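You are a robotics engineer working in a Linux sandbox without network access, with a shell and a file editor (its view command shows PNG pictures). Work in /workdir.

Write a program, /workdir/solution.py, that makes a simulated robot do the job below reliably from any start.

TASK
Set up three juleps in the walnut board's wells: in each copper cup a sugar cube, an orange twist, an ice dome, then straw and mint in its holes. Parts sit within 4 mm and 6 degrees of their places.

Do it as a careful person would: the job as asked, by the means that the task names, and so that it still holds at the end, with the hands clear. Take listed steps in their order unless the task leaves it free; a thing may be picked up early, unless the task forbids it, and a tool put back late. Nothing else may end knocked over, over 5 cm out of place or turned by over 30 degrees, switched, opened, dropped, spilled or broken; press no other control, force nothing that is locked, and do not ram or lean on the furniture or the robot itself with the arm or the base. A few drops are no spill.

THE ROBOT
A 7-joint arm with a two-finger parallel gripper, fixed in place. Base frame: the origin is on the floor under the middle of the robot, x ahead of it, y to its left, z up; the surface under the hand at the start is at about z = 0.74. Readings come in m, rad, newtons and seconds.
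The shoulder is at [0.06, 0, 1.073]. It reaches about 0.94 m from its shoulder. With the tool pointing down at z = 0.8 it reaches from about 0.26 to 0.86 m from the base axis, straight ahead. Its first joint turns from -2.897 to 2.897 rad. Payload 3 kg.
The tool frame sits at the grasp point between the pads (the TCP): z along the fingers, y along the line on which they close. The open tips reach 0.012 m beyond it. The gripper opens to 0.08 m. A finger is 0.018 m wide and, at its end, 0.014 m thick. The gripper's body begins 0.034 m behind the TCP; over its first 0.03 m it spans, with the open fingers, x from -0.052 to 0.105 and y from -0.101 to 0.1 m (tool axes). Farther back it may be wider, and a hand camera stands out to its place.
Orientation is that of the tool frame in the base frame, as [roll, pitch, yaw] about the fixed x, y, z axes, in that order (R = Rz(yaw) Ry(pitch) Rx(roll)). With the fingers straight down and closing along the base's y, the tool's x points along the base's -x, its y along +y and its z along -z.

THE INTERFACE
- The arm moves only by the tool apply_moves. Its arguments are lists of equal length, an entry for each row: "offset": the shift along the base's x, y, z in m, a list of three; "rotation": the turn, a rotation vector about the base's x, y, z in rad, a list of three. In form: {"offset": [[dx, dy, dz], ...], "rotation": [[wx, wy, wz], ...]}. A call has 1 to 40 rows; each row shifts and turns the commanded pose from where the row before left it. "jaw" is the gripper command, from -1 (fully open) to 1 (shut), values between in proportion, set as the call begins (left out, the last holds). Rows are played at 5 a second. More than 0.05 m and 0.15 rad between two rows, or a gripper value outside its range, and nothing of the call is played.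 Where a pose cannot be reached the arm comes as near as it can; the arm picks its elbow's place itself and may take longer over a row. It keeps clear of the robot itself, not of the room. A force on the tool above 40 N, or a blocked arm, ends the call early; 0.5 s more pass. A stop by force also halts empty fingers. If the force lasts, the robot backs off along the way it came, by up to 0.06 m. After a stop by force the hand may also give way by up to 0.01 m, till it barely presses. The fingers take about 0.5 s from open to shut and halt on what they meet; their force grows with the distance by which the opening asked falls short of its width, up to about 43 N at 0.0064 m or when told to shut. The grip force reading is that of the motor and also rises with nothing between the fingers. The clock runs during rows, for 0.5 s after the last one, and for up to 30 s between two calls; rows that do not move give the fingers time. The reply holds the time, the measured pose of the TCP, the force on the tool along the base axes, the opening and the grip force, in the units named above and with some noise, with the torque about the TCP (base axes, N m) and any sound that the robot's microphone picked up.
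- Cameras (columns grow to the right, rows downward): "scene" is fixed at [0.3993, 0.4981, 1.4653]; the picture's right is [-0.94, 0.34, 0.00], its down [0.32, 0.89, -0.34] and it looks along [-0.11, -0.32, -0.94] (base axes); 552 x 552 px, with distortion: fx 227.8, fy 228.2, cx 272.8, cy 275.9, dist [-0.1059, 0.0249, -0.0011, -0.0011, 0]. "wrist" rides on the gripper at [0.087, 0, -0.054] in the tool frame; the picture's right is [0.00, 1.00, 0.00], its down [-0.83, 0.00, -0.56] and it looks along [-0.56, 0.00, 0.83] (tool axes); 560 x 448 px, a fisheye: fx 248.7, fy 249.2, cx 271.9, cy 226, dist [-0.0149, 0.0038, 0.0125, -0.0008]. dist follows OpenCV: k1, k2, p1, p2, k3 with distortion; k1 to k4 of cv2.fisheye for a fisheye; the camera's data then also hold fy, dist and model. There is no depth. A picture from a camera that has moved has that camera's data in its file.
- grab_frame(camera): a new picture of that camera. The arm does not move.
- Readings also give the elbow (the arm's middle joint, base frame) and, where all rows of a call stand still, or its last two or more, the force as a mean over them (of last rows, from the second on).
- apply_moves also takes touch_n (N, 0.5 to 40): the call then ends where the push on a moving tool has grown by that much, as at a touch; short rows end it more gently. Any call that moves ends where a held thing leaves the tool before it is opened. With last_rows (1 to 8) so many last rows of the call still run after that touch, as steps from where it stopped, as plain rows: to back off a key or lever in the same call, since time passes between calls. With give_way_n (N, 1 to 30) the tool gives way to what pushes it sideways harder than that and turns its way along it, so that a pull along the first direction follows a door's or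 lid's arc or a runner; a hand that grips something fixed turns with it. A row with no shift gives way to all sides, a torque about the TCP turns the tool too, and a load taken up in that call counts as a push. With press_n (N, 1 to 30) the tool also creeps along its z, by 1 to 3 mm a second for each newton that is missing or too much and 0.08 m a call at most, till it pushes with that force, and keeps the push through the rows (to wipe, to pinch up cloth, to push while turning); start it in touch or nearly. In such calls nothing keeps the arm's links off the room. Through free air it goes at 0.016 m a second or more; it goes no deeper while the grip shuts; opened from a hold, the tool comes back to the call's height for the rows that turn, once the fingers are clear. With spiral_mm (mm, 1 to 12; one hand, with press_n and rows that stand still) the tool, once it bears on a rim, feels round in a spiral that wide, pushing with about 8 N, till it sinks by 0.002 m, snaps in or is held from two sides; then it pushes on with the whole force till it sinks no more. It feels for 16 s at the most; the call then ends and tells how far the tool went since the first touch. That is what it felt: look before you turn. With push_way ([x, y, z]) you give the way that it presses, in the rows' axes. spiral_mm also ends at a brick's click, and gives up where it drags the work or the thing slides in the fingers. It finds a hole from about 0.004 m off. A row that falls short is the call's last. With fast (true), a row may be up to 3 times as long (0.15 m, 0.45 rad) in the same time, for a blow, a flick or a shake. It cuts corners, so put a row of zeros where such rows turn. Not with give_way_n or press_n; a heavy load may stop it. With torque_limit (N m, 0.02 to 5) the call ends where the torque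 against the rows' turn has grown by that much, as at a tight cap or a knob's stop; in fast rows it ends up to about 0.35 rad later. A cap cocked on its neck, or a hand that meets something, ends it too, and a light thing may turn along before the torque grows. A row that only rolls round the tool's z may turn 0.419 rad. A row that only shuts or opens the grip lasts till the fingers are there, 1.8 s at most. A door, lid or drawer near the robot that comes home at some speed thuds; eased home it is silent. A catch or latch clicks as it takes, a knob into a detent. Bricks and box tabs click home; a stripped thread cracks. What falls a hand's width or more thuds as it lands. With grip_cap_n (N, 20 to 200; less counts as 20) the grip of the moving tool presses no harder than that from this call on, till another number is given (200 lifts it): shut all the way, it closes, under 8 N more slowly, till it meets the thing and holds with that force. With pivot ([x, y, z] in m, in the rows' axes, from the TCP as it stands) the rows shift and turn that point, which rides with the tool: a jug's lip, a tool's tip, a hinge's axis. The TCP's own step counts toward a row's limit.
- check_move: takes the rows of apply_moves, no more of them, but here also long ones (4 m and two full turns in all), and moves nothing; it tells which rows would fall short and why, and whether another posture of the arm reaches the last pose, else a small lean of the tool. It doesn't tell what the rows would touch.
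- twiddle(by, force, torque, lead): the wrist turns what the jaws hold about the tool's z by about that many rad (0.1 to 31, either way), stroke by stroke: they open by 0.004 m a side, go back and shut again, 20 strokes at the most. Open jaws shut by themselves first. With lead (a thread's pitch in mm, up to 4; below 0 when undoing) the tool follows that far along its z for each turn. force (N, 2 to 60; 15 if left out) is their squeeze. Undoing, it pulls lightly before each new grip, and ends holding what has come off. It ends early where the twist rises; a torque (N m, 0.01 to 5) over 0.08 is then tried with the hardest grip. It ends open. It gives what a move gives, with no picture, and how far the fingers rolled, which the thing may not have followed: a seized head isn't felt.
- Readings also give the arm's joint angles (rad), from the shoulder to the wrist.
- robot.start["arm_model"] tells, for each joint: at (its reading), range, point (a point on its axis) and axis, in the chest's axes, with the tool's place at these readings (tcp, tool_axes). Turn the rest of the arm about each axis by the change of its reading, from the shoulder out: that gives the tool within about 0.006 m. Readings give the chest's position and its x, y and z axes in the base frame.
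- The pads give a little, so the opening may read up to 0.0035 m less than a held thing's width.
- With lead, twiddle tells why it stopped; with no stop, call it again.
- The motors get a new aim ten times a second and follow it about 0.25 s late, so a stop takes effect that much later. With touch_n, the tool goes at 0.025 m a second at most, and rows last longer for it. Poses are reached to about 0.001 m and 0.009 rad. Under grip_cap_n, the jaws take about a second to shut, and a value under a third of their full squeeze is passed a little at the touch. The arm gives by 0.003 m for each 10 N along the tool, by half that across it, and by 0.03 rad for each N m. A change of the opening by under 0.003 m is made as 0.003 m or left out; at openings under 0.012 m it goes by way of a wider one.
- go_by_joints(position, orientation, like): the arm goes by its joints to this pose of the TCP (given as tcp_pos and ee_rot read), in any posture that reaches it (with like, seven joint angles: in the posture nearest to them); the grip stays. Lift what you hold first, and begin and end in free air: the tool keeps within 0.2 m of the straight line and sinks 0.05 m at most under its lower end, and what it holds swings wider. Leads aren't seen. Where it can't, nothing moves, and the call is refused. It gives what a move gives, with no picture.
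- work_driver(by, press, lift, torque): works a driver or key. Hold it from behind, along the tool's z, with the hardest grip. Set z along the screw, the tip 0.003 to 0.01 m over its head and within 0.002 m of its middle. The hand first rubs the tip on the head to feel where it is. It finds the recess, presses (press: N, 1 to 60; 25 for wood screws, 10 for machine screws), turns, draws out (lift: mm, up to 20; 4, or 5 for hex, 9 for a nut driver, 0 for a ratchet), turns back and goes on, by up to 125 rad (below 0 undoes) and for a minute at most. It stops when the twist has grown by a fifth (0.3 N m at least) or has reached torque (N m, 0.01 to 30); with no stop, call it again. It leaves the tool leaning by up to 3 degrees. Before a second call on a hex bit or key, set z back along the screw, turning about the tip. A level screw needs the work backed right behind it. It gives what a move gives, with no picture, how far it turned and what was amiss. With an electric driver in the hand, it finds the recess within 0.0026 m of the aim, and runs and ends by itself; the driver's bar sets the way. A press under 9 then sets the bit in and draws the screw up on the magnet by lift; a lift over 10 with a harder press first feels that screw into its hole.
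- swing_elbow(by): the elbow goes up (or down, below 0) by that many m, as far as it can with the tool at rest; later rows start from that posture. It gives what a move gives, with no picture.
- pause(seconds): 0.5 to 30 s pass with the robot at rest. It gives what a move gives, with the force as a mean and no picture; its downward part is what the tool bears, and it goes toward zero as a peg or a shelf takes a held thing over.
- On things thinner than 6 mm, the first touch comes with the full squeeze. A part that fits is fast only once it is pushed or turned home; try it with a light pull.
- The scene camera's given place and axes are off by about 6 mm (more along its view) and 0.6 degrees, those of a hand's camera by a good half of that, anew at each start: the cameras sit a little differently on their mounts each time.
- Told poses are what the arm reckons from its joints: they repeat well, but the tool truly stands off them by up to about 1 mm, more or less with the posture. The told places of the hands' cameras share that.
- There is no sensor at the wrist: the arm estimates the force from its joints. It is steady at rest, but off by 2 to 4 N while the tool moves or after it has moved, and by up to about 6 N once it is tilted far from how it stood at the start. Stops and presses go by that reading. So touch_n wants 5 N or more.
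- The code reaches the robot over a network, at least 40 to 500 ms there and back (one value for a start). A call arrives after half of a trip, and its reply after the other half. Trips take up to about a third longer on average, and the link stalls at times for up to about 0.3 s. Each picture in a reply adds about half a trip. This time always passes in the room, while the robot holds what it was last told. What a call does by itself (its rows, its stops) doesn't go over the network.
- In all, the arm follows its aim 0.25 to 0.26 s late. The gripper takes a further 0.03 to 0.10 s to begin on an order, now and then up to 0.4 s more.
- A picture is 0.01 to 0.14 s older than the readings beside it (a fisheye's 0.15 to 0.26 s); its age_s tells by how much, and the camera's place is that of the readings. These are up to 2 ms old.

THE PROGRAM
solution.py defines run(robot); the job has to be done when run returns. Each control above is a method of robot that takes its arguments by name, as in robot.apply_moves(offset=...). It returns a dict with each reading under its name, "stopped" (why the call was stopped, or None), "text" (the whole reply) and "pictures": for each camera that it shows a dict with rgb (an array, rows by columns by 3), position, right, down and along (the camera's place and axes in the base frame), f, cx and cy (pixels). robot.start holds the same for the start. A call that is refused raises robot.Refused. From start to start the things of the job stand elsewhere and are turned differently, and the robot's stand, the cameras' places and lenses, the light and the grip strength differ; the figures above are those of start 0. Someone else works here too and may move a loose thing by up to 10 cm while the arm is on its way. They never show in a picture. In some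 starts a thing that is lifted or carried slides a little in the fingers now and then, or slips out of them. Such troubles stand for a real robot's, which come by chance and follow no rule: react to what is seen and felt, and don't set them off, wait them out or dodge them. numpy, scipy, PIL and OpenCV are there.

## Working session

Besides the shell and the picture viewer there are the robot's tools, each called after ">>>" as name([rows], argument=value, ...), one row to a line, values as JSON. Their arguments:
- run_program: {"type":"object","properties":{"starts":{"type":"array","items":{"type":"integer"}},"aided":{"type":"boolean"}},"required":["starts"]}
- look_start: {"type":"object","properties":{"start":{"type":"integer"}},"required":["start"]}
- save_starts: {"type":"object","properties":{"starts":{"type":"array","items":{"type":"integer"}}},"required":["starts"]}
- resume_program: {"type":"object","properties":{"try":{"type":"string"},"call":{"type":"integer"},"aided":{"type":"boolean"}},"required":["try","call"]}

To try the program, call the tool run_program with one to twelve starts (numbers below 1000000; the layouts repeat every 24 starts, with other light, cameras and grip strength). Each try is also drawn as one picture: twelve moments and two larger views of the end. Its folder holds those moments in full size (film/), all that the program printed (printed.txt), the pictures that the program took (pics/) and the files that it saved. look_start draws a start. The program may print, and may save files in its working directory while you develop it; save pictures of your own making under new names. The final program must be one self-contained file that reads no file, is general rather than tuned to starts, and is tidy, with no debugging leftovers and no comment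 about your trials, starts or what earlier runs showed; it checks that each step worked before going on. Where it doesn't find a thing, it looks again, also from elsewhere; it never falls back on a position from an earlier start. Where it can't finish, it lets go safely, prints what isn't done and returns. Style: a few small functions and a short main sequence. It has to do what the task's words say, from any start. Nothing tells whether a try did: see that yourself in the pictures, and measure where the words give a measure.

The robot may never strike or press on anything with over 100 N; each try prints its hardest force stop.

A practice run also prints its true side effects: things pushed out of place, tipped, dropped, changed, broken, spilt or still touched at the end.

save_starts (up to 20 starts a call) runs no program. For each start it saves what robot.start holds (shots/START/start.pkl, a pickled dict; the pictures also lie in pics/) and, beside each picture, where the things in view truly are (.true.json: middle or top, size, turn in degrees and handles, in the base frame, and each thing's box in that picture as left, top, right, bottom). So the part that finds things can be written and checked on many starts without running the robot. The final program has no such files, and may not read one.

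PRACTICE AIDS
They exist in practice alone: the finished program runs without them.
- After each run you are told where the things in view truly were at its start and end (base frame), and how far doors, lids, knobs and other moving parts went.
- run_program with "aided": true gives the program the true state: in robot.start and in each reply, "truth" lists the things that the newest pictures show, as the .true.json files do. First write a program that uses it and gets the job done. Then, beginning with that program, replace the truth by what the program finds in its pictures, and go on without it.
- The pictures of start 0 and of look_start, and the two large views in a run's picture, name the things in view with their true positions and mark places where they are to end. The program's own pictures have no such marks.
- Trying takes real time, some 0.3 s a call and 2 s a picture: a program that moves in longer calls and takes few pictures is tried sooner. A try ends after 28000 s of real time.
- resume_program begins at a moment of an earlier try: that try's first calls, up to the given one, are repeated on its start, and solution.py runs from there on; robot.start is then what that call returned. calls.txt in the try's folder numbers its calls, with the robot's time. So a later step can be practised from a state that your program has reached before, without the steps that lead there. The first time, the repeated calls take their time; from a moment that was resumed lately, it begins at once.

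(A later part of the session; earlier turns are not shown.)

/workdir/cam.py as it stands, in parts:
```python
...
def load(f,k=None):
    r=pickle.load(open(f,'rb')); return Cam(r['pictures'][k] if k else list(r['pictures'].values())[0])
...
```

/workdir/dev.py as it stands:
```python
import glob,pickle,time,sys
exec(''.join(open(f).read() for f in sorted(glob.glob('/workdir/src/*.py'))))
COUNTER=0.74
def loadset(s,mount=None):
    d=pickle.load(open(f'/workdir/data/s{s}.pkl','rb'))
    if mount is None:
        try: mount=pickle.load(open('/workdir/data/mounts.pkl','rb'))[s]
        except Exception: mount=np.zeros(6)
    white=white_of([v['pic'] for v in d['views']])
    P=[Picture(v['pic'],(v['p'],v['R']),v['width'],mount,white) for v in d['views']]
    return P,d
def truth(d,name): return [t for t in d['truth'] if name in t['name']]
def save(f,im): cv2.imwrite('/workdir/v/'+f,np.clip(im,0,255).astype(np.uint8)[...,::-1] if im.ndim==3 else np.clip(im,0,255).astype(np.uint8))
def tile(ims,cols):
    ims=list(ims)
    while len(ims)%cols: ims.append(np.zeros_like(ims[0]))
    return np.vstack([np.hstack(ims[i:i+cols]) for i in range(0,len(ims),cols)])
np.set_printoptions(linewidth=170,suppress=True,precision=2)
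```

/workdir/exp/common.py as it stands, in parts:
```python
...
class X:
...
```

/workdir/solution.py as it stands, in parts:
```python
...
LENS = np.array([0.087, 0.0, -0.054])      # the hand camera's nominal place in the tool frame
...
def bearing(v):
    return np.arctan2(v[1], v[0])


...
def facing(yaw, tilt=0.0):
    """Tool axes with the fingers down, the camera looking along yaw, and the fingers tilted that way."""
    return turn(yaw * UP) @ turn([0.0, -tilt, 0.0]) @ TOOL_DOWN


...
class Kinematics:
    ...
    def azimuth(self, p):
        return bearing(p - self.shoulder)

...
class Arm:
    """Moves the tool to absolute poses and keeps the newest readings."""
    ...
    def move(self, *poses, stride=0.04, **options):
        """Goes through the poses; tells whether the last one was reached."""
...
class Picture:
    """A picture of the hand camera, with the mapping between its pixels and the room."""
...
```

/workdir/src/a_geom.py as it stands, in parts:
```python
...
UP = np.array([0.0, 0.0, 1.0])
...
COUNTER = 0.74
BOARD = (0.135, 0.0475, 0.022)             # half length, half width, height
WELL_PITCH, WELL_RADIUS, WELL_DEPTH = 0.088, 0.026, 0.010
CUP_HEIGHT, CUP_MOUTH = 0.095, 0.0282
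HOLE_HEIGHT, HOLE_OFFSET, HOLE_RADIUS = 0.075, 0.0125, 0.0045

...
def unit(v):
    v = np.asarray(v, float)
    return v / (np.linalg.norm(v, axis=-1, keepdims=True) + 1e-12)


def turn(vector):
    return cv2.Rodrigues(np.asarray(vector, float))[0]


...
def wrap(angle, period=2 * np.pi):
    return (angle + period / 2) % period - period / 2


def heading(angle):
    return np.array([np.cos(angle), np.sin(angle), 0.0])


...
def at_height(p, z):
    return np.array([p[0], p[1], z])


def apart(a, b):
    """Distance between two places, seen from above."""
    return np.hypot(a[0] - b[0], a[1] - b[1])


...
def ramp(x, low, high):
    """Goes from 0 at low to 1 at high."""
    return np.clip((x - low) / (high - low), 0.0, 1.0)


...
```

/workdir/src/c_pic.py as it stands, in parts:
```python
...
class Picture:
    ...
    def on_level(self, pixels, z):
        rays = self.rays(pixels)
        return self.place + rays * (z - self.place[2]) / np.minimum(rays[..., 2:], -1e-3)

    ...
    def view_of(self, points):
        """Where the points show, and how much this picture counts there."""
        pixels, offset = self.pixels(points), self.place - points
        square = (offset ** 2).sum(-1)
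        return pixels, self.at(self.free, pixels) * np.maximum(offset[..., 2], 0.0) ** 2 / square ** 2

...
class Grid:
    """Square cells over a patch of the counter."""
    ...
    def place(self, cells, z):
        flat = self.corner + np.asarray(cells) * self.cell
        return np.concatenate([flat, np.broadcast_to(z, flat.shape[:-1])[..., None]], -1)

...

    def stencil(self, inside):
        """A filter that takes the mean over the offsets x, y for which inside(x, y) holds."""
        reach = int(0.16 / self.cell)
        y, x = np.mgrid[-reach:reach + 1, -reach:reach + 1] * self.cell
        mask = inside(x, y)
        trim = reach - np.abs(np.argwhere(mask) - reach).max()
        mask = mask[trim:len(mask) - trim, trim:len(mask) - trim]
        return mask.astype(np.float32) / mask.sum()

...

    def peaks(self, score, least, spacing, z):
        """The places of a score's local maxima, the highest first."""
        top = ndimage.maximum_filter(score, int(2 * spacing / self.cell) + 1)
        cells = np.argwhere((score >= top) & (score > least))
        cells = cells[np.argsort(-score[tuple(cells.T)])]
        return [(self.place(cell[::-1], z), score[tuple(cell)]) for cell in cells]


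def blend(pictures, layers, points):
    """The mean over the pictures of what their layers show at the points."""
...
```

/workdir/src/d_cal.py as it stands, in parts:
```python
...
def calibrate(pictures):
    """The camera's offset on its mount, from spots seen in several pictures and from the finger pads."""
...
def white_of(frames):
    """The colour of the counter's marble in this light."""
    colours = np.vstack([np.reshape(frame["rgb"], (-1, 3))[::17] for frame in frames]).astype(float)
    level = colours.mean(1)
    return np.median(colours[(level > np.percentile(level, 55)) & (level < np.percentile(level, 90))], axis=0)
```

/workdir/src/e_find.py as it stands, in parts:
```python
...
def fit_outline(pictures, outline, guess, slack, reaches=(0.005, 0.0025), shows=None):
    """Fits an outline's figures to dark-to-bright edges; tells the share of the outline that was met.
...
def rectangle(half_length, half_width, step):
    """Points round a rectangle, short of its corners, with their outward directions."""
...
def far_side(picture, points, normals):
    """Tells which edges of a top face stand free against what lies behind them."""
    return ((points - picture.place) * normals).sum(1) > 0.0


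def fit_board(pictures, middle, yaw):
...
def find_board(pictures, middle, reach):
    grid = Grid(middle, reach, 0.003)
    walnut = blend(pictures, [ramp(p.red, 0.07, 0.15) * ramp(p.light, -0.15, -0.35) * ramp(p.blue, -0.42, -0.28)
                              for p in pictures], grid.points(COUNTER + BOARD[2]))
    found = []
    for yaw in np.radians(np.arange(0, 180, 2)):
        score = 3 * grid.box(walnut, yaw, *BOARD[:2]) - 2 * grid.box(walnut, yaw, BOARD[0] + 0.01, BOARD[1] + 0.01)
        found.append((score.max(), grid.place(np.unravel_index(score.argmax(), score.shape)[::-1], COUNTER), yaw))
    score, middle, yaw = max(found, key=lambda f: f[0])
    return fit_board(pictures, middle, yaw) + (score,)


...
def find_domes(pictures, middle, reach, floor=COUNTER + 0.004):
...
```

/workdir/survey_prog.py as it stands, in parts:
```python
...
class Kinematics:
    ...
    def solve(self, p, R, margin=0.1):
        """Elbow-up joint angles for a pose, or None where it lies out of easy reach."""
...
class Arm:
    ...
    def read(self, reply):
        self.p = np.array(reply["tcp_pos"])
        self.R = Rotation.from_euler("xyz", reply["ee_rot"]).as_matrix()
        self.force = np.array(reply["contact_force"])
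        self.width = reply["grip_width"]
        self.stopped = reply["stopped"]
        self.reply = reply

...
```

View /workdir/v/a.png

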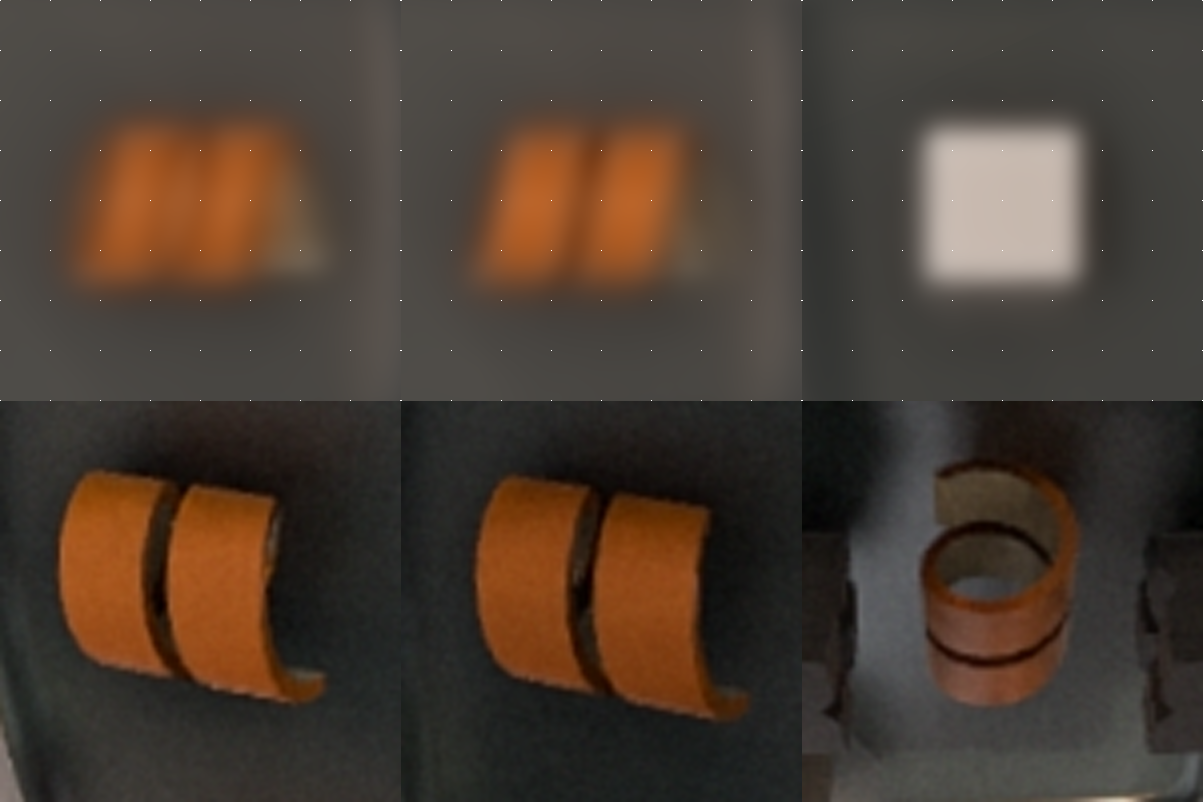

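```bash
cd /workdir; python - <<'E'
s=open('src/c_pic.py').read()
a=s.index('    def stencil('); b=s.index('    def peaks(')
s=s[:a]+'''    def mean(self, image, inside, reach, yaw=0.0):
        """The mean of an image round each cell, over the offsets x, y (turned by yaw) where inside(x, y) holds."""
        count = int(reach / self.cell) + 1
        y, x = np.mgrid[-count:count + 1, -count:count + 1] * self.cell
        mask = inside(np.cos(yaw) * x + np.sin(yaw) * y, np.cos(yaw) * y - np.sin(yaw) * x).astype(np.float32)
        return cv2.filter2D(image, -1, mask / mask.sum())

    def ring(self, image, inner, outer):
        return self.mean(image, lambda x, y: (np.hypot(x, y) >= inner) & (np.hypot(x, y) <= outer), outer)

    def box(self, image, yaw, length, width):
        return self.mean(image, lambda x, y: (abs(x) <= length) & (abs(y) <= width), np.hypot(length, width), yaw)

    def best(self, score, yaws, z):
        """The top value, place and yaw of a score that depends on a yaw."""
        scores = np.array([score(yaw) for yaw in yaws])
        k, row, column = np.unravel_index(scores.argmax(), scores.shape)
        return scores.max(), self.place([column, row], z), yaws[k]

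'''+s[b:]
open('src/c_pic.py','w').write(s)
s=open('src/a_geom.py').read()
s=s.replace('WELL_DEPTH = 0.088, 0.026,','WELL_DEPTH = 0.088, 0.0264,').replace('= 0.075, 0.0125, 0.0045','= 0.078, 0.0125, 0.0041\nCUBE, TWIST = 0.015, (0.012, 0.0075)        # the cube\'s side; the twist\'s half length and radius\nSTICK = 0.1245                             # the length of a straw and of a mint stalk\nSTRAW_RADIUS, STEM_RADIUS = 0.0035, 0.0022\nTRAY = COUNTER + 0.004                     # the floor of the dish and of the ice pan')
open('src/a_geom.py','w').write(s)
s=open('src/e_find.py').read()
a=s.index('    found = []\n    for yaw in'); b=s.index('    return fit_board(pictures, middle, yaw) + (score,)')
s=s[:a]+'''    score, middle, yaw = grid.best(
        lambda yaw: 3 * grid.box(walnut, yaw, *BOARD[:2]) - 2 * grid.box(walnut, yaw, BOARD[0] + 0.01, BOARD[1] + 0.01),
        np.radians(np.arange(0, 180, 2)), COUNTER)
'''+s[b:]
s+='''

def fit_cube(pictures, top):
    grid = Grid(top, 0.02, 0.0005)
    gray = blend(pictures, [p.gray for p in pictures], grid.points(top[2]))
    _, top, yaw = grid.best(lambda yaw: grid.box(gray, yaw, CUBE / 2, CUBE / 2) - grid.box(gray, yaw, 0.01, 0.01),
                            np.radians(np.arange(0, 90, 5)), top[2])
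    points, normals = rectangle(CUBE / 2, CUBE / 2, 0.001)

    def outline(f):
        return (points + normals * f[4]) @ turn(f[3] * UP).T + f[:3], -normals @ turn(f[3] * UP).T

    return fit_outline(pictures, outline, [*top, yaw, 0.0], np.array([0.003, 0.003, 0.0005, 0.2, 0.0003]), (0.002, 0.0015),
                       lambda picture, points, normals: np.where(far_side(picture, points, -normals), 1.0, 0.3))


def find_cubes(pictures, middle, reach, floor=TRAY):
    grid = Grid(middle, reach, 0.0012)
    white = blend(pictures, [np.minimum(p.gray, 1.1) * ramp(p.red - p.blue, 0.3, 0.15) for p in pictures],
                  grid.points(floor + CUBE))
    score = grid.ring(white, 0.0, 0.006) - grid.ring(white, 0.012, 0.017)
    return [fit_cube(pictures, top) + (s,) for top, s in grid.peaks(score, 0.2, 0.008, floor + CUBE)]


def peel(picture):
    return ramp(picture.red, 0.15, 0.4) * ramp(picture.blue, -0.15, -0.5)


def fit_twist(pictures, top):
    grid = Grid(top, 0.022, 0.0005)
    orange = blend(pictures, [peel(p) * np.minimum(p.gray / 0.5, 1.2) for p in pictures], grid.points(top[2]))

    def bands(x, y):
        return (abs(y) < 0.0075) & (abs(abs(x + 0.21 * y) - 0.005) < 0.0042)

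    def beside(x, y):
        return (abs(y) < 0.011) & (abs(x + 0.21 * y) < 0.013) & ~bands(x, y)

    score, top, yaw = grid.best(lambda yaw: grid.mean(orange, bands, 0.015, yaw) - grid.mean(orange, beside, 0.019, yaw),
                                np.radians(np.arange(0, 180, 3)), top[2])
    tails = [top + side * turn(yaw * UP) @ [0.011, 0.003, 0.0] - 0.008 * UP for side in (1, -1)]
    pale = blend(pictures, [p.gray * ramp(p.blue, 0.0, -0.15) * (1 - peel(p)) for p in pictures], np.array(tails))
    yaw += np.pi * (pale[1] > pale[0])
    return [*(top + 0.0012 * heading(yaw)), yaw], score


def find_twists(pictures, middle, reach, floor=TRAY):
    grid = Grid(middle, reach, 0.0012)
    orange = blend(pictures, [peel(p) for p in pictures], grid.points(floor + 0.0115))
    score = grid.ring(orange, 0.0, 0.007) - 1.5 * grid.ring(orange, 0.014, 0.018)
    return [fit_twist(pictures, top) + (s,) for top, s in grid.peaks(score, 0.2, 0.008, floor + 0.0115)]
'''
open('src/e_find.py','w').write(s)
E
cat > t6.py <<'E'
from dev import *
E={}
for s in range(24):
    P,d=loadset(s); P=P[1:]; D=truth(d,'dome'); o=np.array(D[1]['centre']); n=np.radians(D[0]['yaw']+90); mid=o-0.1*heading(n)-0.2*heading(n+np.pi/2)
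    for name,fn,z,per in (('cube',find_cubes,0.759,np.pi/2),('twist',find_twists,0.7555,2*np.pi)):
      t=time.time()
      for f,share,sc in fn(P,mid,0.3):
        f=np.array(f); x=min(truth(d,name),key=lambda x:apart(x['centre'],f)); e=f[:3]-at_height(x['centre'],z)
        E.setdefault(name if np.linalg.norm(e)<0.01 else 'no'+name,[]).append([*(e*1e3),np.degrees(wrap(f[3]-np.radians(x['yaw']),per)),f[-1]*1e3,share,sc,time.time()-t])
for k,v in E.items(): print(k,len(v)); print(np.percentile(v,[0,5,50,95,100],axis=0))
E
python t6.py
```

```text
cube 72
[[-0.97 -1.5  -1.06 -2.16 -0.06  0.89  0.55  1.54]
 [-0.61 -0.82 -0.88 -1.22 -0.03  0.95  0.61  1.6 ]
 [ 0.16  0.02 -0.21  0.12  0.11  0.99  0.68  2.18]
 [ 1.35  1.27  0.21  1.55  0.39  1.    0.72  2.99]
 [ 1.7   2.23  0.55  2.12  0.56  1.    0.73  3.35]]
nocube 640
[[-311.03 -338.68   -1.54  -44.29   -0.82    0.      0.2     1.54]
 [-268.03 -281.2    -0.49  -35.81   -0.58    0.16    0.2     1.6 ]
 [ 122.92  -81.74    0.03   -7.98   -0.04    0.38    0.25    2.52]
 [ 291.09  271.1     0.95   39.38    0.33    0.55    0.39    3.35]
 [ 403.83  340.96    1.35   44.84    0.84    0.65    0.52    3.35]]
twist 72
[[  -1.17   -1.07    0.     -5.      0.      0.64    0.89    0.84]
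 [  -0.92   -0.55    0.     -4.   4089.31    0.67    0.92    0.88]
 [   0.2     0.5     0.     -1.   4869.47    0.72    0.94    1.04]
 [   1.47    1.93    0.      2.   5678.43    0.77    0.96    1.2 ]
 [   1.88    2.16    0.      3.   5811.95    0.78    0.97    1.24]]
notwist 60
[[ -27.89 -248.57    0.   -180.    471.24    0.23    0.21    0.84]
 [ -13.39 -234.51    0.   -178.1  1515.82    0.3     0.24    0.95]
 [ 102.85 -131.79    0.    -80.   3508.11    0.38    0.31    1.12]
 [ 245.75  -59.09    0.    177.1  5393.07    0.49    0.75    1.24]
 [ 322.76   82.27    0.    179.   6178.47    0.51    0.82    1.24]]
```

```bash
cd /workdir; cat > src/f_stick.py <<'E'


def leaf(picture):
    return ramp(np.minimum(-1.5 * picture.red - 0.6 * picture.blue, -0.9 * picture.blue + 0.05), 0.08, 0.32)


def soot(picture):
    return ramp(picture.light, -0.6, -1.3) * ramp(picture.red, 0.3, 0.15)


def thin(layer):
    """What is left of a layer without its broad patches."""
    return cv2.morphologyEx(layer, cv2.MORPH_TOPHAT, cv2.getStructuringElement(cv2.MORPH_ELLIPSE, (19, 19)))


def agreed_points(pictures, layers, middle, reach, levels):
    """Points in the room on which the marked pixels of several pictures agree."""
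    rng, cloud = np.random.default_rng(0), []
    wide = [cv2.dilate(layer, np.ones((2, 2))) for layer in layers]
    for picture, layer in zip(pictures, layers):
        smooth = cv2.GaussianBlur(layer, (0, 0), 1.5)
        crest = (smooth >= cv2.dilate(smooth, np.ones((1, 3)))) | (smooth >= cv2.dilate(smooth, np.ones((3, 1))))
        pixels = np.argwhere(crest & (layer > 0.5) & (picture.free > 0))[:, ::-1]
        if len(pixels):
            ground = picture.on_level(pixels, COUNTER + 0.03)
            pixels = pixels[np.maximum(np.abs(ground - middle)[:, :2].max(1) - reach,
                                       np.linalg.norm(ground - picture.place, axis=1) - 0.5) < 0.03]
        if len(pixels):
            pixels = rng.permutation(pixels)[:700]
            rays = picture.rays(pixels)[:, None]
            points = picture.place + rays * (levels[:, None] - picture.place[2]) / rays[..., 2:]
            others = [k for k, other in enumerate(pictures) if other is not picture]
            support = blend([pictures[k] for k in others], [wide[k] for k in others], points)
            cloud.append(points[np.arange(len(points)), support.argmax(1)][support.max(1) > 0.45])
    return np.vstack(cloud + [np.zeros((0, 3))])


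def straight_runs(cloud, most=8):
    """Stretches of a stick's length that a cloud covers well, as their middle and direction."""
    rng, runs = np.random.default_rng(0), []
    if len(cloud):
        cloud = cloud[np.unique(np.round(cloud / 0.002), axis=0, return_index=True)[1]]
    while len(cloud) > 10 and len(runs) < most:
        best = (0, None)
        for a in cloud[rng.integers(len(cloud), size=150)]:
            near = cloud[np.linalg.norm(cloud - a, axis=1) < 0.1] - a
            ways = unit(rng.permutation(near[np.linalg.norm(near, axis=1) > 0.03])[:30])
            along = ways @ near.T
            close = (near ** 2).sum(1) - along ** 2 < 0.0025 ** 2
            for k in np.argsort(-close.sum(1))[:6]:
                covered = len(np.unique(np.round(along[k, close[k]] / 0.004)))
                if covered > best[0]:
                    best = (covered, near[close[k]] + a)
        if best[0] < 9:
            break
        middle = best[1].mean(0)
        way = np.linalg.svd(best[1] - middle, full_matrices=False)[2][0]
        runs.append((middle, way))
        along = (cloud - middle) @ way
        cloud = cloud[(np.linalg.norm(cloud - middle - np.outer(along, way), axis=1) > 0.007) | (abs(along) > 0.1)]
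    return runs


def fit_line(pictures, layers, start, end, radius):
    """Fits a stretch of a stick to the stripes that it makes in the pictures; tells the share that was met."""
    share = 0.0
    for reach in (0.005, 0.003):
        way, steps = unit(end - start), np.linspace(0, 1, 24)[:, None]
        points, span, marks = start + steps * (end - start), np.arange(-40, 41) * (reach + 2 * radius) / 40, []
        stripe = np.where(np.abs(span) < radius, 1.0, -1.0)[np.abs(span) < 2 * radius]
        for picture, layer in zip(pictures, layers):
            across = unit(np.cross(way, points - picture.place))
            pixels, weight = picture.view_of(points[:, None] + span[:, None] * across[:, None])
            slant = np.linalg.norm(np.cross(way, unit(points - picture.place)), axis=1)
            match = ndimage.correlate1d(picture.at(layer, pixels), 2 * stripe / len(stripe), mode="nearest")
            match[:, np.abs(span) > reach] = -1.0
            crest = np.maximum(match - 0.7 * match.max(1, keepdims=True), 0.0) + 1e-9
            spot = points + across * (crest @ span / crest.sum(1))[:, None]
            normal = unit(np.cross(way, spot - picture.place))
            marks.append(np.c_[steps, normal, (normal * spot).sum(1), weight.min(1) * slant ** 2, match.max(1)])
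        marks = np.vstack(marks)
        step, normal, level = marks[:, :1], marks[:, 1:4], marks[:, 4]
        weight, clear = marks[:, 5] / (marks[:, 5].max() + 1e-9), ramp(marks[:, 6], 0.15, 0.45)
        rows = np.c_[(1 - step) * normal, step * normal]
        ends = prior = np.r_[start, end]
        for _ in range(8):
            gap = (rows @ ends - level) / 0.0006
            trust = weight * clear / (1 + gap ** 2)
            ends = prior + np.linalg.solve((rows.T * trust) @ rows + 0.01 * np.eye(6), (rows.T * trust) @ (level - rows @ prior))
        start, end = ends[:3], ends[3:]
        share = (weight * clear * (np.abs(gap) < 2)).sum() / (weight.sum() + 1e-9)
    return start, end, share


def line_end(pictures, layers, guess, way, reach):
    """Where a stripe that runs along way stops, near the guess, and how sharply."""
    span = np.arange(-reach, reach, 0.0004)
    profile = blend(pictures, layers, guess + np.outer(span, way))
    drop = -ndimage.gaussian_filter1d(profile, 5.0, order=1, mode="nearest")
    return guess + span[drop.argmax()] * way, drop.max() * 12.5


def fit_mint(pictures, middle, way):
    """The foot and direction of a mint stalk whose stem runs through middle."""
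    layers = [leaf(p) for p in pictures]
    span = np.arange(-0.11, 0.11, 0.002)
    rim = np.array([turn(way * a) @ unit(np.cross(way, [0.3, 0.2, 1.0])) for a in np.arange(8) * np.pi / 4]) * 0.007
    green = [ramp(-1.5 * p.red - 0.6 * p.blue, 0.12, 0.3) for p in pictures]
    bulk = ndimage.gaussian_filter1d(blend(pictures, green, middle + span[:, None, None] * way + rim).mean(1), 2.5)
    core = blend(pictures, layers, middle + np.outer(span, way))
    options = []
    for side in (1, -1):
        behind = side * (span[:, None] - span)
        stem = (behind > 0.015) & (behind < 0.11)
        score = np.minimum(bulk, 0.6) + 0.2 * bulk + (stem * (core - bulk)).sum(1) / 47
        options.append((score.max(), side, span[score.argmax()], bulk[score.argmax()]))
    _, side, at, head = max(options)
    crown, way = middle + at * way, side * way
    low, high, share = fit_line(pictures, layers, crown - 0.1 * way, crown - 0.022 * way, STEM_RADIUS)
    way = unit(high - low)
    foot, sharp = line_end(pictures, layers, low - 0.011 * way, -way, 0.008)
    return foot, way, share, head, sharp, (low - foot) @ way + 0.1


def find_mint(pictures, middle, reach):
    cloud = agreed_points(pictures, [thin(leaf(p)) for p in pictures], middle, reach, np.arange(0.741, 0.88, 0.002))
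    return [fit_mint(pictures, *run) for run in straight_runs(cloud)]
E
cat > t7.py <<'E'
from dev import *
ims=[]
for s in map(int,sys.argv[1:]) if len(sys.argv)>1 else range(24):
    P,d=loadset(s); P=P[1:]; D=truth(d,'dome'); o=np.array(D[1]['centre']); n=np.radians(D[0]['yaw']+90); mid=o-0.1*heading(n)-0.1*heading(n+np.pi/2)
    t=time.time(); R=find_mint(P,mid,0.45); txt=''
    for foot,way,share,head,sharp,L in R:
        c=foot+way*0.062; e=min([c-x['centre'] for x in truth(d,'mint')],key=np.linalg.norm)
        txt+=' | %s z%.0f t%.0f s%.2f h%.2f e%.2f L%.0f'%(np.round(e*1e3).astype(int) if np.linalg.norm(e)<0.02 else '-',foot[2]*1e3,np.degrees(np.arccos(way[2])),share,head,sharp,L*1e3) if share>0.15 else ''
    print(s,'%.0fs'%(time.time()-t),txt)
E
python t7.py
```

```text
0 1s  | [-1  0  1] z743 t83 s0.81 h0.68 e0.44 L111 | - z743 t83 s0.93 h0.89 e0.60 L109 | [2 0 0] z742 t83 s0.98 h0.96 e0.70 L111 | - z698 t56 s0.23 h0.84 e0.02 L109 | - z784 t91 s0.22 h0.39 e-0.00 L103 | - z859 t136 s0.27 h0.62 e0.00 L113
1 1s  | - z742 t83 s0.94 h0.84 e0.71 L109 | [-1  2  0] z742 t83 s0.96 h0.93 e0.64 L110 | [-2  0  0] z742 t83 s0.94 h0.94 e0.72 L109 | - z786 t92 s0.19 h0.36 e-0.00 L103 | - z754 t75 s0.17 h0.69 e0.22 L106 | - z872 t151 s0.17 h0.60 e0.06 L117
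2 1s  | - z742 t83 s0.98 h0.88 e0.70 L109 | [1 0 0] z742 t79 s0.96 h0.97 e0.73 L110 | [1 1 0] z741 t83 s0.98 h0.96 e0.55 L110 | - z783 t90 s0.18 h0.40 e-0.00 L103
3 1s  | [ 0 -3  1] z742 t83 s0.99 h0.95 e0.63 L109 | - z740 t82 s0.95 h0.93 e0.66 L110 | [-2  0  0] z742 t84 s0.89 h0.91 e0.59 L110 | - z785 t90 s0.19 h0.34 e-0.00 L103 | - z877 t151 s0.18 h0.62 e0.44 L111
4 1s  | [1 1 0] z760 t71 s0.97 h0.97 e0.72 L109 | - z741 t83 s0.91 h0.87 e0.55 L111 | [-1 -1  0] z741 t83 s0.96 h0.93 e0.63 L111 | - z785 t89 s0.18 h0.37 e-0.00 L103
5 1s  | - z742 t83 s0.95 h0.93 e0.63 L111 | [ 2  0 -1] z751 t88 s0.94 h0.89 e0.47 L112 | [ 0  1 -1] z740 t83 s0.99 h0.95 e0.73 L109 | - z785 t91 s0.21 h0.38 e-0.00 L103 | - z937 t165 s0.22 h0.55 e0.75 L113
6 1s  | - z759 t92 s0.81 h0.83 e0.53 L111 | [-1 -2  1] z743 t84 s0.94 h0.93 e0.58 L110 | [-1  1  6] z746 t16 s0.52 h0.88 e0.13 L112 | - z853 t152 s0.18 h0.62 e-0.00 L103 | - z826 t158 s0.20 h0.38 e0.13 L107
7 1s  | - z742 t83 s1.00 h0.94 e0.70 L109 | [0 0 1] z743 t81 s0.97 h0.67 e0.66 L109 | [ 1 -1  1] z742 t83 s0.88 h0.94 e0.78 L110 | - z786 t90 s0.22 h0.36 e-0.00 L103 | - z864 t168 s0.25 h0.60 e-0.00 L103 | - z730 t36 s0.27 h0.59 e0.08 L111
8 1s  | [3 2 1] z742 t83 s0.76 h0.96 e0.33 L109 | - z742 t83 s0.81 h0.86 e0.25 L113 | [ 1  1 -1] z739 t81 s0.86 h0.89 e0.37 L113 | - z786 t90 s0.16 h0.34 e-0.00 L103 | - z854 t148 s0.21 h0.63 e0.19 L105
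9 1s  | [ 1 -1  1] z743 t83 s0.80 h0.88 e0.37 L110 | [0 2 1] z743 t83 s0.96 h0.95 e0.62 L109 | - z851 t144 s0.16 h0.83 e-0.00 L103 | - z779 t97 s0.39 h0.61 e0.28 L105 | - z785 t90 s0.17 h0.36 e-0.00 L103 | - z711 t67 s0.38 h0.80 e0.03 L117 | - z710 t47 s0.23 h0.67 e0.00 L104
10 1s  | [-1  0  0] z742 t83 s0.99 h0.95 e0.67 L110 | - z740 t82 s0.96 h0.90 e0.65 L109 | [-2 -1  0] z742 t83 s1.00 h0.95 e0.80 L111 | - z783 t91 s0.21 h0.39 e-0.00 L103 | - z868 t139 s0.22 h0.61 e0.31 L114
11 1s  | [0 0 1] z750 t86 s1.00 h0.93 e0.79 L110 | - z742 t83 s0.99 h0.95 e0.82 L111 | [0 1 0] z752 t88 s0.97 h0.90 e0.62 L110 | - z786 t92 s0.22 h0.39 e-0.00 L103 | - z738 t44 s0.22 h0.20 e0.04 L105
12 1s  | [ 1 -1  1] z742 t83 s0.77 h0.91 e0.36 L110 | - z743 t83 s0.86 h0.91 e0.49 L109 | [-1  1  0] z740 t82 s0.81 h0.92 e0.33 L112 | - z784 t90 s0.17 h0.34 e-0.00 L103 | - z895 t159 s0.31 h0.51 e0.49 L109 | - z873 t173 s0.16 h0.53 e-0.00 L103
13 1s  | [1 3 1] z743 t84 s0.80 h0.94 e0.38 L109 | [-2  2  0] z742 t84 s0.65 h0.84 e0.37 L110 | - z760 t1 s0.52 h0.56 e-0.00 L103 | - z785 t90 s0.17 h0.31 e-0.00 L103 | - z867 t171 s0.19 h0.60 e-0.00 L103 | - z816 t124 s0.17 h0.25 e0.23 L116
14 1s  | - z743 t83 s0.94 h0.92 e0.53 L111 | [1 0 0] z741 t83 s0.91 h0.94 e0.62 L111 | [ 0 -1  0] z742 t83 s0.94 h0.93 e0.59 L110 | - z787 t91 s0.21 h0.34 e-0.00 L103 | - z876 t153 s0.20 h0.68 e0.06 L105
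15 1s  | - z742 t83 s0.94 h0.90 e0.58 L111 | [ 0 -2  0] z742 t83 s0.93 h0.83 e0.63 L108 | [0 1 1] z742 t83 s0.93 h0.89 e0.60 L111 | - z785 t90 s0.21 h0.32 e-0.00 L103
16 1s  | - z752 t88 s0.87 h0.95 e0.58 L110 | [-1 -1  1] z772 t98 s0.97 h0.95 e0.75 L109 | [-2  0  0] z742 t83 s0.91 h0.94 e0.64 L110 | - z872 t171 s0.21 h0.64 e-0.00 L103 | - z863 t155 s0.17 h0.86 e0.03 L105
17 1s  | - z741 t83 s0.95 h0.96 e0.58 L111 | [-1  1 -1] z741 t83 s0.99 h0.94 e0.68 L110 | [ 1 -1 -1] z741 t83 s0.93 h0.62 e0.68 L109 | - z783 t89 s0.21 h0.37 e-0.00 L103 | - z855 t159 s0.17 h0.72 e0.15 L104 | - z715 t50 s0.24 h0.75 e0.04 L109 | - z711 t49 s0.27 h0.84 e0.07 L113
18 1s  | [-3  0  0] z741 t83 s0.84 h0.91 e0.38 L111 | - z741 t82 s0.86 h0.86 e0.40 L111 | [ 0 -2  0] z742 t83 s0.88 h0.93 e0.47 L111 | - z783 t90 s0.21 h0.32 e-0.00 L103 | - z859 t152 s0.18 h0.85 e-0.00 L103
19 0s  | [-1 -1  1] z743 t84 s0.94 h0.94 e0.51 L107 | - z742 t80 s0.94 h0.94 e0.45 L111 | [1 4 1] z742 t83 s0.85 h0.87 e0.49 L110 | - z784 t88 s0.20 h0.32 e-0.00 L103
20 0s  | [1 0 0] z741 t83 s0.85 h0.87 e0.44 L111 | [ 0 -2 -1] z741 t83 s0.92 h0.93 e0.62 L109 | - z751 t88 s0.86 h0.90 e0.54 L111 | - z875 t154 s0.29 h0.68 e0.08 L106 | - z783 t89 s0.22 h0.33 e-0.00 L103 | - z843 t134 s0.28 h0.60 e0.08 L105
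21 1s  | [-1  2  0] z741 t83 s0.99 h0.93 e0.69 L109 | - z741 t83 s0.99 h0.94 e0.74 L109 | [1 1 0] z741 t83 s0.85 h0.77 e0.75 L109 | - z782 t88 s0.24 h0.35 e-0.00 L103 | - z768 t85 s0.35 h0.76 e0.02 L105
22 1s  | [ 1 -2  0] z741 t83 s0.99 h0.95 e0.68 L110 | [ 2 -3  0] z741 t83 s0.94 h0.87 e0.57 L111 | - z751 t1 s0.64 h0.50 e-0.00 L103 | - z784 t90 s0.20 h0.36 e-0.00 L103 | - z866 t160 s0.23 h0.72 e0.06 L110 | - z845 t122 s0.19 h0.60 e-0.00 L103 | - z777 t17 s0.17 h0.46 e0.00 L106
23 1s  | [-1  2  1] z743 t83 s0.83 h0.90 e0.47 L111 | [-1  0  1] z762 t93 s0.86 h0.95 e0.63 L110 | - z742 t83 s0.92 h0.88 e0.55 L111 | - z785 t90 s0.19 h0.34 e-0.00 L103 | - z702 t44 s0.18 h0.63 e-0.00 L103
```

```bash
cd /workdir; cat > mk.sh <<'E'
#!/bin/bash
# usage: mk.sh extra.py  -> solution.py = src/* + extra
cat src/*.py "$@" > solution.py
E
cat > exp/s1.py <<'E'

import pickle
def run(robot):
    a=Arm(robot); K=a.joints; out=[]
    def look(c,yaw,tilt):
        for pull,more in [(pull,more) for pull in np.arange(0,0.3,0.02) for more in (0,0.15,0.3)]:
            R=facing(yaw,tilt+more); p=c-pull*heading(K.azimuth(c))-R@LENS
            if K.solve(p,R) is not None: break
        a.move((p,R),(p,R),(p,R))
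        r=robot.grab_frame(camera='wrist'); out.append(dict(pic=r['pictures']['wrist'],p=a.p,R=a.R,width=a.width))
    for az,r,yaw in [(-0.1,0.42,0),(0.15,0.55,0.7),(0.4,0.45,0),(0.6,0.58,-0.7),(0.85,0.45,0),(1.05,0.58,0.7),(1.35,0.45,0)]:
        look(K.shoulder*[1,1,0]+r*heading(az)+1.14*UP,az+yaw,-0.15)
    white=white_of([v['pic'] for v in out])
    P=[Picture(v['pic'],(v['p'],v['R']),v['width'],np.zeros(6),white) for v in out]
    mount,_=calibrate(P)
    D=sorted([d for d in find_domes(P,np.array([0.45,0.3,0]),0.55) if d[1]>0.6],key=lambda d:-d[1])
    print(len(D),[np.round(d[1:],2) for d in D])
    C=np.array([d[0][:3] for d in D[:3]]); o=C.mean(0)*[1,1,0]; w=np.linalg.svd((C-C.mean(0))[:,:2])[2][0]
    n=bearing(o)+wrap(bearing(w)+np.pi/2-bearing(o),np.pi); v=heading(n); u=heading(n+np.pi/2)
    for vv,us,yaw,tilt in [(-0.21,np.linspace(0.32,-0.38,11),0,-0.25),(-0.03,np.linspace(-0.38,0.32,11),0,-0.25),(0.1,np.linspace(0.26,-0.3,9),np.pi,-0.25)]:
        for k,uu in enumerate(us): look(o+uu*u+(vv+0.02*(-1)**k)*v+1.07*UP,n+yaw,tilt)
    pickle.dump(dict(views=out,truth=robot.start['truth'],o=o,n=n,start={k:v for k,v in robot.start.items()}),open('survey.pkl','wb'))
E
./mk.sh exp/s1.py
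```

```text
(no output)
```

>>> run_program(starts=[51,57,64,70], aided=true)

```text
start 51: the program ran to its end; ended at 81 s after 76 calls; force stops 0; side effects: none; picture: runs/019_start51/film.png
truly, at the start (base frame, m): walnut serving board middle [0.522, 0.43, 0.751], turned -46.0 degrees; copper julep cup middle [0.37, 0.58, 0.787], turned 157.0 degrees; white sugar cube middle [0.646, 0.272, 0.751], turned -49.0 degrees; orange twist middle [0.677, 0.237, 0.751], turned -55.0 degrees; crushed ice dome middle [0.53, 0.579, 0.784], turned -43.0 degrees; black paper straw middle [0.812, 0.428, 0.808], turned -51.0 degrees; mint stalk middle [0.684, 0.58, 0.749], turned -104.0 degrees; copper julep cup middle [0.382, 0.378, 0.787], turned -136.0 degrees; white sugar cube middle [0.682, 0.303, 0.751], turned -42.0 degrees; orange twist middle [0.712, 0.268, 0.751], turned -49.0 degrees; crushed ice dome middle [0.594, 0.519, 0.784], turned -43.0 degrees; black paper straw middle [0.844, 0.389, 0.808], turned -51.0 degrees; mint stalk middle [0.487, 0.282, 0.749], turned 0.0 degrees; copper julep cup middle [0.474, 0.717, 0.787], turned -16.0 degrees; white sugar cube middle [0.717, 0.334, 0.751], turned -35.0 degrees; crushed ice dome middle [0.658, 0.459, 0.784], turned -43.0 degrees
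truly, at the end (base frame, m): walnut serving board middle [0.522, 0.43, 0.751], turned -46.0 degrees; copper julep cup middle [0.37, 0.58, 0.787], turned 157.0 degrees; white sugar cube middle [0.646, 0.272, 0.751], turned -49.0 degrees; orange twist middle [0.677, 0.237, 0.751], turned -55.0 degrees; crushed ice dome middle [0.53, 0.579, 0.784], turned -43.0 degrees; black paper straw middle [0.812, 0.428, 0.808], turned -51.0 degrees; mint stalk middle [0.684, 0.58, 0.749], turned -104.0 degrees; copper julep cup middle [0.382, 0.378, 0.787], turned -136.0 degrees; white sugar cube middle [0.682, 0.303, 0.751], turned -42.0 degrees; orange twist middle [0.712, 0.268, 0.751], turned -49.0 degrees; crushed ice dome middle [0.594, 0.519, 0.784], turned -43.0 degrees; black paper straw middle [0.844, 0.389, 0.808], turned -51.0 degrees; mint stalk middle [0.487, 0.282, 0.749], turned 0.0 degrees; copper julep cup middle [0.474, 0.717, 0.787], turned -16.0 degrees; white sugar cube middle [0.717, 0.334, 0.751], turned -35.0 degrees; orange twist middle [0.748, 0.299, 0.751], turned -43.0 degrees
3 [array([0.9 , 0.48]), array([0.86, 0.6 ]), array([0.85, 0.61])]

start 57: the program ran to its end; ended at 86 s after 76 calls; force stops 0; side effects: none; picture: runs/019_start57/film.png
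truly, at the start (base frame, m): walnut serving board middle [0.249, 0.427, 0.751], turned -2.0 degrees; copper julep cup middle [0.072, 0.625, 0.787], turned -43.0 degrees; white sugar cube middle [0.467, 0.365, 0.751], turned -45.0 degrees; orange twist middle [0.499, 0.332, 0.751], turned -51.0 degrees; crushed ice dome middle [0.343, 0.682, 0.784], turned -47.0 degrees; black paper straw middle [0.601, 0.537, 0.808], turned -49.0 degrees; mint stalk middle [0.528, 0.638, 0.749], turned 48.0 degrees; copper julep cup middle [0.239, 0.719, 0.787], turned -47.0 degrees; white sugar cube middle [0.5, 0.398, 0.751], turned -38.0 degrees; orange twist middle [0.532, 0.366, 0.751], turned -45.0 degrees; crushed ice dome middle [0.403, 0.618, 0.784], turned -47.0 degrees; black paper straw middle [0.634, 0.499, 0.808], turned -49.0 degrees; mint stalk middle [0.364, 0.29, 0.749], turned 164.0 degrees; copper julep cup middle [0.308, 0.775, 0.787], turned -59.0 degrees; white sugar cube middle [0.533, 0.431, 0.751], turned -31.0 degrees; orange twist middle [0.566, 0.399, 0.751], turned -39.0 degrees
truly, at the end (base frame, m): walnut serving board middle [0.249, 0.427, 0.751], turned -2.0 degrees; copper julep cup middle [0.072, 0.625, 0.787], turned -43.0 degrees; white sugar cube middle [0.467, 0.365, 0.751], turned -45.0 degrees; orange twist middle [0.499, 0.332, 0.751], turned -51.0 degrees; crushed ice dome middle [0.343, 0.682, 0.784], turned -47.0 degrees; black paper straw middle [0.601, 0.537, 0.808], turned -49.0 degrees; mint stalk middle [0.528, 0.638, 0.749], turned 48.0 degrees; copper julep cup middle [0.239, 0.719, 0.787], turned -47.0 degrees; white sugar cube middle [0.5, 0.398, 0.751], turned -38.0 degrees; orange twist middle [0.532, 0.366, 0.751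], turned -45.0 degrees; crushed ice dome middle [0.403, 0.618, 0.784], turned -47.0 degrees; black paper straw middle [0.634, 0.499, 0.808], turned -49.0 degrees; mint stalk middle [0.364, 0.29, 0.749], turned 164.0 degrees; copper julep cup middle [0.308, 0.775, 0.787], turned -59.0 degrees; white sugar cube middle [0.533, 0.431, 0.751], turned -31.0 degrees; orange twist middle [0.566, 0.399, 0.751], turned -39.0 degrees
3 [array([0.9, 0.6]), array([0.86, 0.56]), array([0.85, 0.54])]

start 64: the program ran to its end; ended at 111 s after 76 calls; force stops 0; side effects: none; picture: runs/019_start64/film.png
truly, at the start (base frame, m): walnut serving board middle [0.459, 0.296, 0.751], turned 13.0 degrees; copper julep cup middle [0.539, 0.426, 0.787], turned 94.0 degrees; white sugar cube middle [0.428, 0.16, 0.751], turned -122.0 degrees; orange twist middle [0.404, 0.121, 0.751], turned -128.0 degrees; crushed ice dome middle [0.68, 0.373, 0.784], turned -90.0 degrees; black paper straw middle [0.765, 0.111, 0.808], turned -88.0 degrees; mint stalk middle [0.397, -0.01, 0.749], turned -106.0 degrees; copper julep cup middle [0.416, 0.438, 0.787], turned 51.0 degrees; white sugar cube middle [0.468, 0.134, 0.751], turned -115.0 degrees; orange twist middle [0.443, 0.096, 0.751], turned -122.0 degrees; crushed ice dome middle [0.68, 0.285, 0.784], turned -90.0 degrees; black paper straw middle [0.768, 0.061, 0.808], turned -88.0 degrees; mint stalk middle [0.788, 0.222, 0.763], turned -3.0 degrees; copper julep cup middle [0.664, 0.493, 0.787], turned -36.0 degrees; white sugar cube middle [0.508, 0.109, 0.751], turned -108.0 degrees; orange twist middle [0.483, 0.07, 0.751], turned -116.0 degrees
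truly, at the end (base frame, m): walnut serving board middle [0.459, 0.296, 0.751], turned 13.0 degrees; copper julep cup middle [0.539, 0.426, 0.787], turned 94.0 degrees; white sugar cube middle [0.428, 0.16, 0.751], turned -122.0 degrees; orange twist middle [0.404, 0.121, 0.751], turned -128.0 degrees; crushed ice dome middle [0.68, 0.373, 0.784], turned -90.0 degrees; black paper straw middle [0.765, 0.111, 0.808], turned -88.0 degrees; mint stalk middle [0.397, -0.01, 0.749], turned -106.0 degrees; copper julep cup middle [0.416, 0.438, 0.787], turned 51.0 degrees; white sugar cube middle [0.468, 0.134, 0.751], turned -115.0 degrees; orange twist middle [0.443, 0.096, 0.751], turned -122.0 degrees; crushed ice dome middle [0.68, 0.285, 0.784], turned -90.0 degrees; black paper straw middle [0.768, 0.061, 0.808], turned -88.0 degrees; mint stalk middle [0.788, 0.222, 0.763], turned -3.0 degrees; copper julep cup middle [0.664, 0.493, 0.787], turned -36.0 degrees; white sugar cube middle [0.508, 0.109, 0.751], turned -108.0 degrees; orange twist middle [0.483, 0.07, 0.751], turned -116.0 degrees
3 [array([0.93, 0.58]), array([0.91, 0.55]), array([0.87, 0.5 ])]

start 70: the program ran to its end; ended at 84 s after 76 calls; force stops 0; side effects: none; picture: runs/019_start70/film.png
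truly, at the start (base frame, m): walnut serving board middle [0.443, 0.131, 0.751], turned -10.0 degrees; copper julep cup middle [0.441, 0.283, 0.787], turned 163.0 degrees; white sugar cube middle [0.577, -0.135, 0.751], turned -92.0 degrees; orange twist middle [0.576, -0.181, 0.751], turned -98.0 degrees; crushed ice dome middle [0.678, 0.189, 0.784], turned -89.0 degrees; black paper straw middle [0.793, -0.059, 0.808], turned -91.0 degrees; mint stalk middle [0.504, -0.021, 0.749], turned -16.0 degrees; copper julep cup middle [0.621, 0.285, 0.787], turned 36.0 degrees; white sugar cube middle [0.624, -0.136, 0.751], turned -85.0 degrees; orange twist middle [0.623, -0.182, 0.751], turned -92.0 degrees; crushed ice dome middle [0.679, 0.101, 0.784], turned -89.0 degrees; black paper straw middle [0.792, -0.109, 0.808], turned -91.0 degrees; mint stalk middle [0.762, 0.078, 0.749], turned 29.0 degrees; copper julep cup middle [0.739, 0.335, 0.787], turned -169.0 degrees; white sugar cube middle [0.671, -0.137, 0.751], turned -78.0 degrees; orange twist middle [0.67, -0.183, 0.751], turned -86.0 degrees
truly, at the end (base frame, m): walnut serving board middle [0.443, 0.131, 0.751], turned -10.0 degrees; copper julep cup middle [0.441, 0.283, 0.787], turned 163.0 degrees; white sugar cube middle [0.577, -0.135, 0.751], turned -92.0 degrees; orange twist middle [0.576, -0.181, 0.751], turned -98.0 degrees; crushed ice dome middle [0.678, 0.189, 0.784], turned -89.0 degrees; black paper straw middle [0.793, -0.059, 0.808], turned -91.0 degrees; mint stalk middle [0.504, -0.021, 0.749], turned -16.0 degrees; copper julep cup middle [0.621, 0.285, 0.787], turned 36.0 degrees; white sugar cube middle [0.624, -0.136, 0.751], turned -85.0 degrees; orange twist middle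 [0.623, -0.182, 0.751], turned -92.0 degrees; crushed ice dome middle [0.679, 0.101, 0.784], turned -89.0 degrees; black paper straw middle [0.792, -0.109, 0.808], turned -91.0 degrees; mint stalk middle [0.762, 0.078, 0.749], turned 29.0 degrees; copper julep cup middle [0.739, 0.335, 0.787], turned -169.0 degrees; white sugar cube middle [0.671, -0.137, 0.751], turned -78.0 degrees; orange twist middle [0.67, -0.183, 0.751], turned -86.0 degrees
3 [array([0.93, 0.28]), array([0.93, 0.4 ]), array([0.9 , 0.53])]
```

```bash
cd /workdir; for s in 51 57 64 70; do cp runs/019_start$s/survey.pkl data/s$s.pkl; done; python - <<'E'
from dev import *
M=pickle.load(open('data/mounts.pkl','rb'))
for s in (51,57,64,70):
    P,d=loadset(s,np.zeros(6)); t=time.time(); m0,_=calibrate(P[:7]); t0=time.time()-t; m,X=calibrate(P[:7]+P[7::2]); M[s]=m
    z=X[:,2]; print(s,m0*1e3,m*1e3,np.median(z[abs(z-0.74)<0.003])*1e3,t0,time.time()-t)
pickle.dump(M,open('data/mounts.pkl','wb'))
E
cat > src/g_room.py <<'E'


# ------------------------------------------------------------------ what stands on the counter

class Pair:
    """The heights that two pictures, taken side by side from one level, show by stereo."""
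    CELL, FLOOR, RANGE = 0.0013, COUNTER - 0.012, 128

    def __init__(self, a, b):
        self.lens, base = a.place, apart(a.place, b.place)
        self.along = heading(bearing(b.place - a.place))
        self.across = np.cross(UP, self.along)
        x, y = np.meshgrid(np.arange(-0.3 - self.RANGE * self.CELL, 0.4, self.CELL), np.arange(-0.36, 0.36, self.CELL))
        plane = at_height(a.place, self.FLOOR) + x[..., None] * self.along + y[..., None] * self.across
        self.corner = plane[0, 0]
        spots = [picture.pixels(plane) for picture in (a, b)]
        left, right = (np.uint8(np.clip(110 * np.sqrt(p.at(p.rgb, at) / 50), 0, 255)) for p, at in zip((a, b), spots))
        matcher = cv2.StereoSGBM_create(0, self.RANGE, 5, P1=300, P2=2400, disp12MaxDiff=1, uniquenessRatio=10,
                                        speckleWindowSize=60, speckleRange=2, mode=cv2.STEREO_SGBM_MODE_SGBM_3WAY)
        shift = matcher.compute(left, right) / 16.0
        free = [cv2.erode(p.at(p.free, at), np.ones((7, 7))) > 0 for p, at in zip((a, b), spots)]
        rows, columns = np.indices(shift.shape)
        known = (shift > 0) & free[0] & free[1][rows, np.maximum(columns - shift.astype(int), 0)]
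        rise = shift * self.CELL / (base + shift * self.CELL)
        points = plane + (self.lens - plane) * rise[..., None]
        self.height = np.where(known, points[..., 2], np.nan).astype(np.float32)
        self.points = points[::2, ::2][(known & (points[..., 2] > COUNTER + 0.012))[::2, ::2]]

    def gap(self, points):
        """How far below the points the surface is seen, along the lines of sight; nan where unknown."""
        spot = self.lens + (points - self.lens) * ((self.FLOOR - self.lens[2]) / (points[:, 2:] - self.lens[2]))
        cells = np.round([(spot - self.corner) @ self.across / self.CELL, (spot - self.corner) @ self.along / self.CELL])
        return points[:, 2] - ndimage.map_coordinates(self.height, cells, order=0, cval=np.nan)


def surfaces(pictures):
    """Points on what stands on the counter, where the stereo pairs of a row of pictures agree."""
    pairs = [Pair(a, b) for a, b in zip(pictures, pictures[1:])
             if 0.03 < apart(a.place, b.place) < 0.12 and abs(a.place[2] - b.place[2]) < 0.004]
    points = np.vstack([pair.points for pair in pairs])
    points = points[np.unique(np.round(points / 0.003) @ [1e6, 1e3, 1], return_index=True)[1]]
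    agree = through = 0
    for pair in pairs:
        gap = pair.gap(points)
        agree, through = agree + (np.abs(gap) < 0.005), through + (gap > 0.012)
    return points[(agree >= 3) & (agree > 0.8 * through)]
E
cat > t8.py <<'E'
from dev import *
ims=[]
for s in map(int,sys.argv[1:]):
    P,d=loadset(s); t=time.time(); X=surfaces(P[7:]); print(s,len(X),time.time()-t)
    o,n=d['o'],d['n']; v=heading(n); u=heading(n+np.pi/2)
    V,U=np.meshgrid(0.34-np.arange(0,0.7,0.001),0.5-np.arange(0,1.0,0.001),indexing='ij')
    if 0: ims.append(blend(P,[p.rgb for p in P],o+U[...,None]*u+V[...,None]*v+0.76*UP))
    H=np.zeros((175,250)); r=((0.34-(X-o)@v)/0.004).astype(int); c=((0.5-(X-o)@u)/0.004).astype(int); k=(r>=0)&(r<175)&(c>=0)&(c<250)
    np.maximum.at(H,(r[k],c[k]),X[k,2]-0.74)
    im=cv2.applyColorMap(np.uint8(np.clip(H/0.16,0,1)*255),cv2.COLORMAP_TURBO)[...,::-1]
    ims.append(cv2.resize(im,None,fx=4,fy=4,interpolation=0).astype(np.float32))
save('a.png',tile(ims,2))
E
python t8.py 51 57 64 70
```

```text
51 [ 5.74 -1.87  2.81  2.12  2.63 -2.76] [ 5.56 -0.69  3.82  2.96  2.62 -2.84] 739.5685574884444 1.3092985153198242 8.794825315475464
57 [ 1.46  0.1   3.19  6.19  2.45 -3.38] [-0.02  0.06  3.46  6.36  2.94 -3.38] 739.7169079422551 1.315356969833374 8.982582569122314
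64 [ 0.34  2.43 -6.22 -0.76 -2.86  1.04] [-1.01  2.54 -5.93 -0.81 -2.07  2.37] 739.3828868639423 1.199216604232788 7.547938585281372
70 [ 3.72 -1.54 -0.88  0.22  0.09 -0.28] [ 3.69 -1.24 -0.02  0.52  0.26  0.14] 739.6681708085082 0.9551019668579102 6.188665866851807Traceback (most recent call last):
  File "/workdir/t8.py", line 4, in <module>
    P,d=loadset(s); t=time.time(); X=surfaces(P[7:]); print(s,len(X),time.time()-t)
                                     ~~~~~~~~^^^^^^^
  File "<string>", line 748, in surfaces
  File "<string>", line 733, in __init__
IndexError: index 667 is out of bounds for axis 1 with size 667
```

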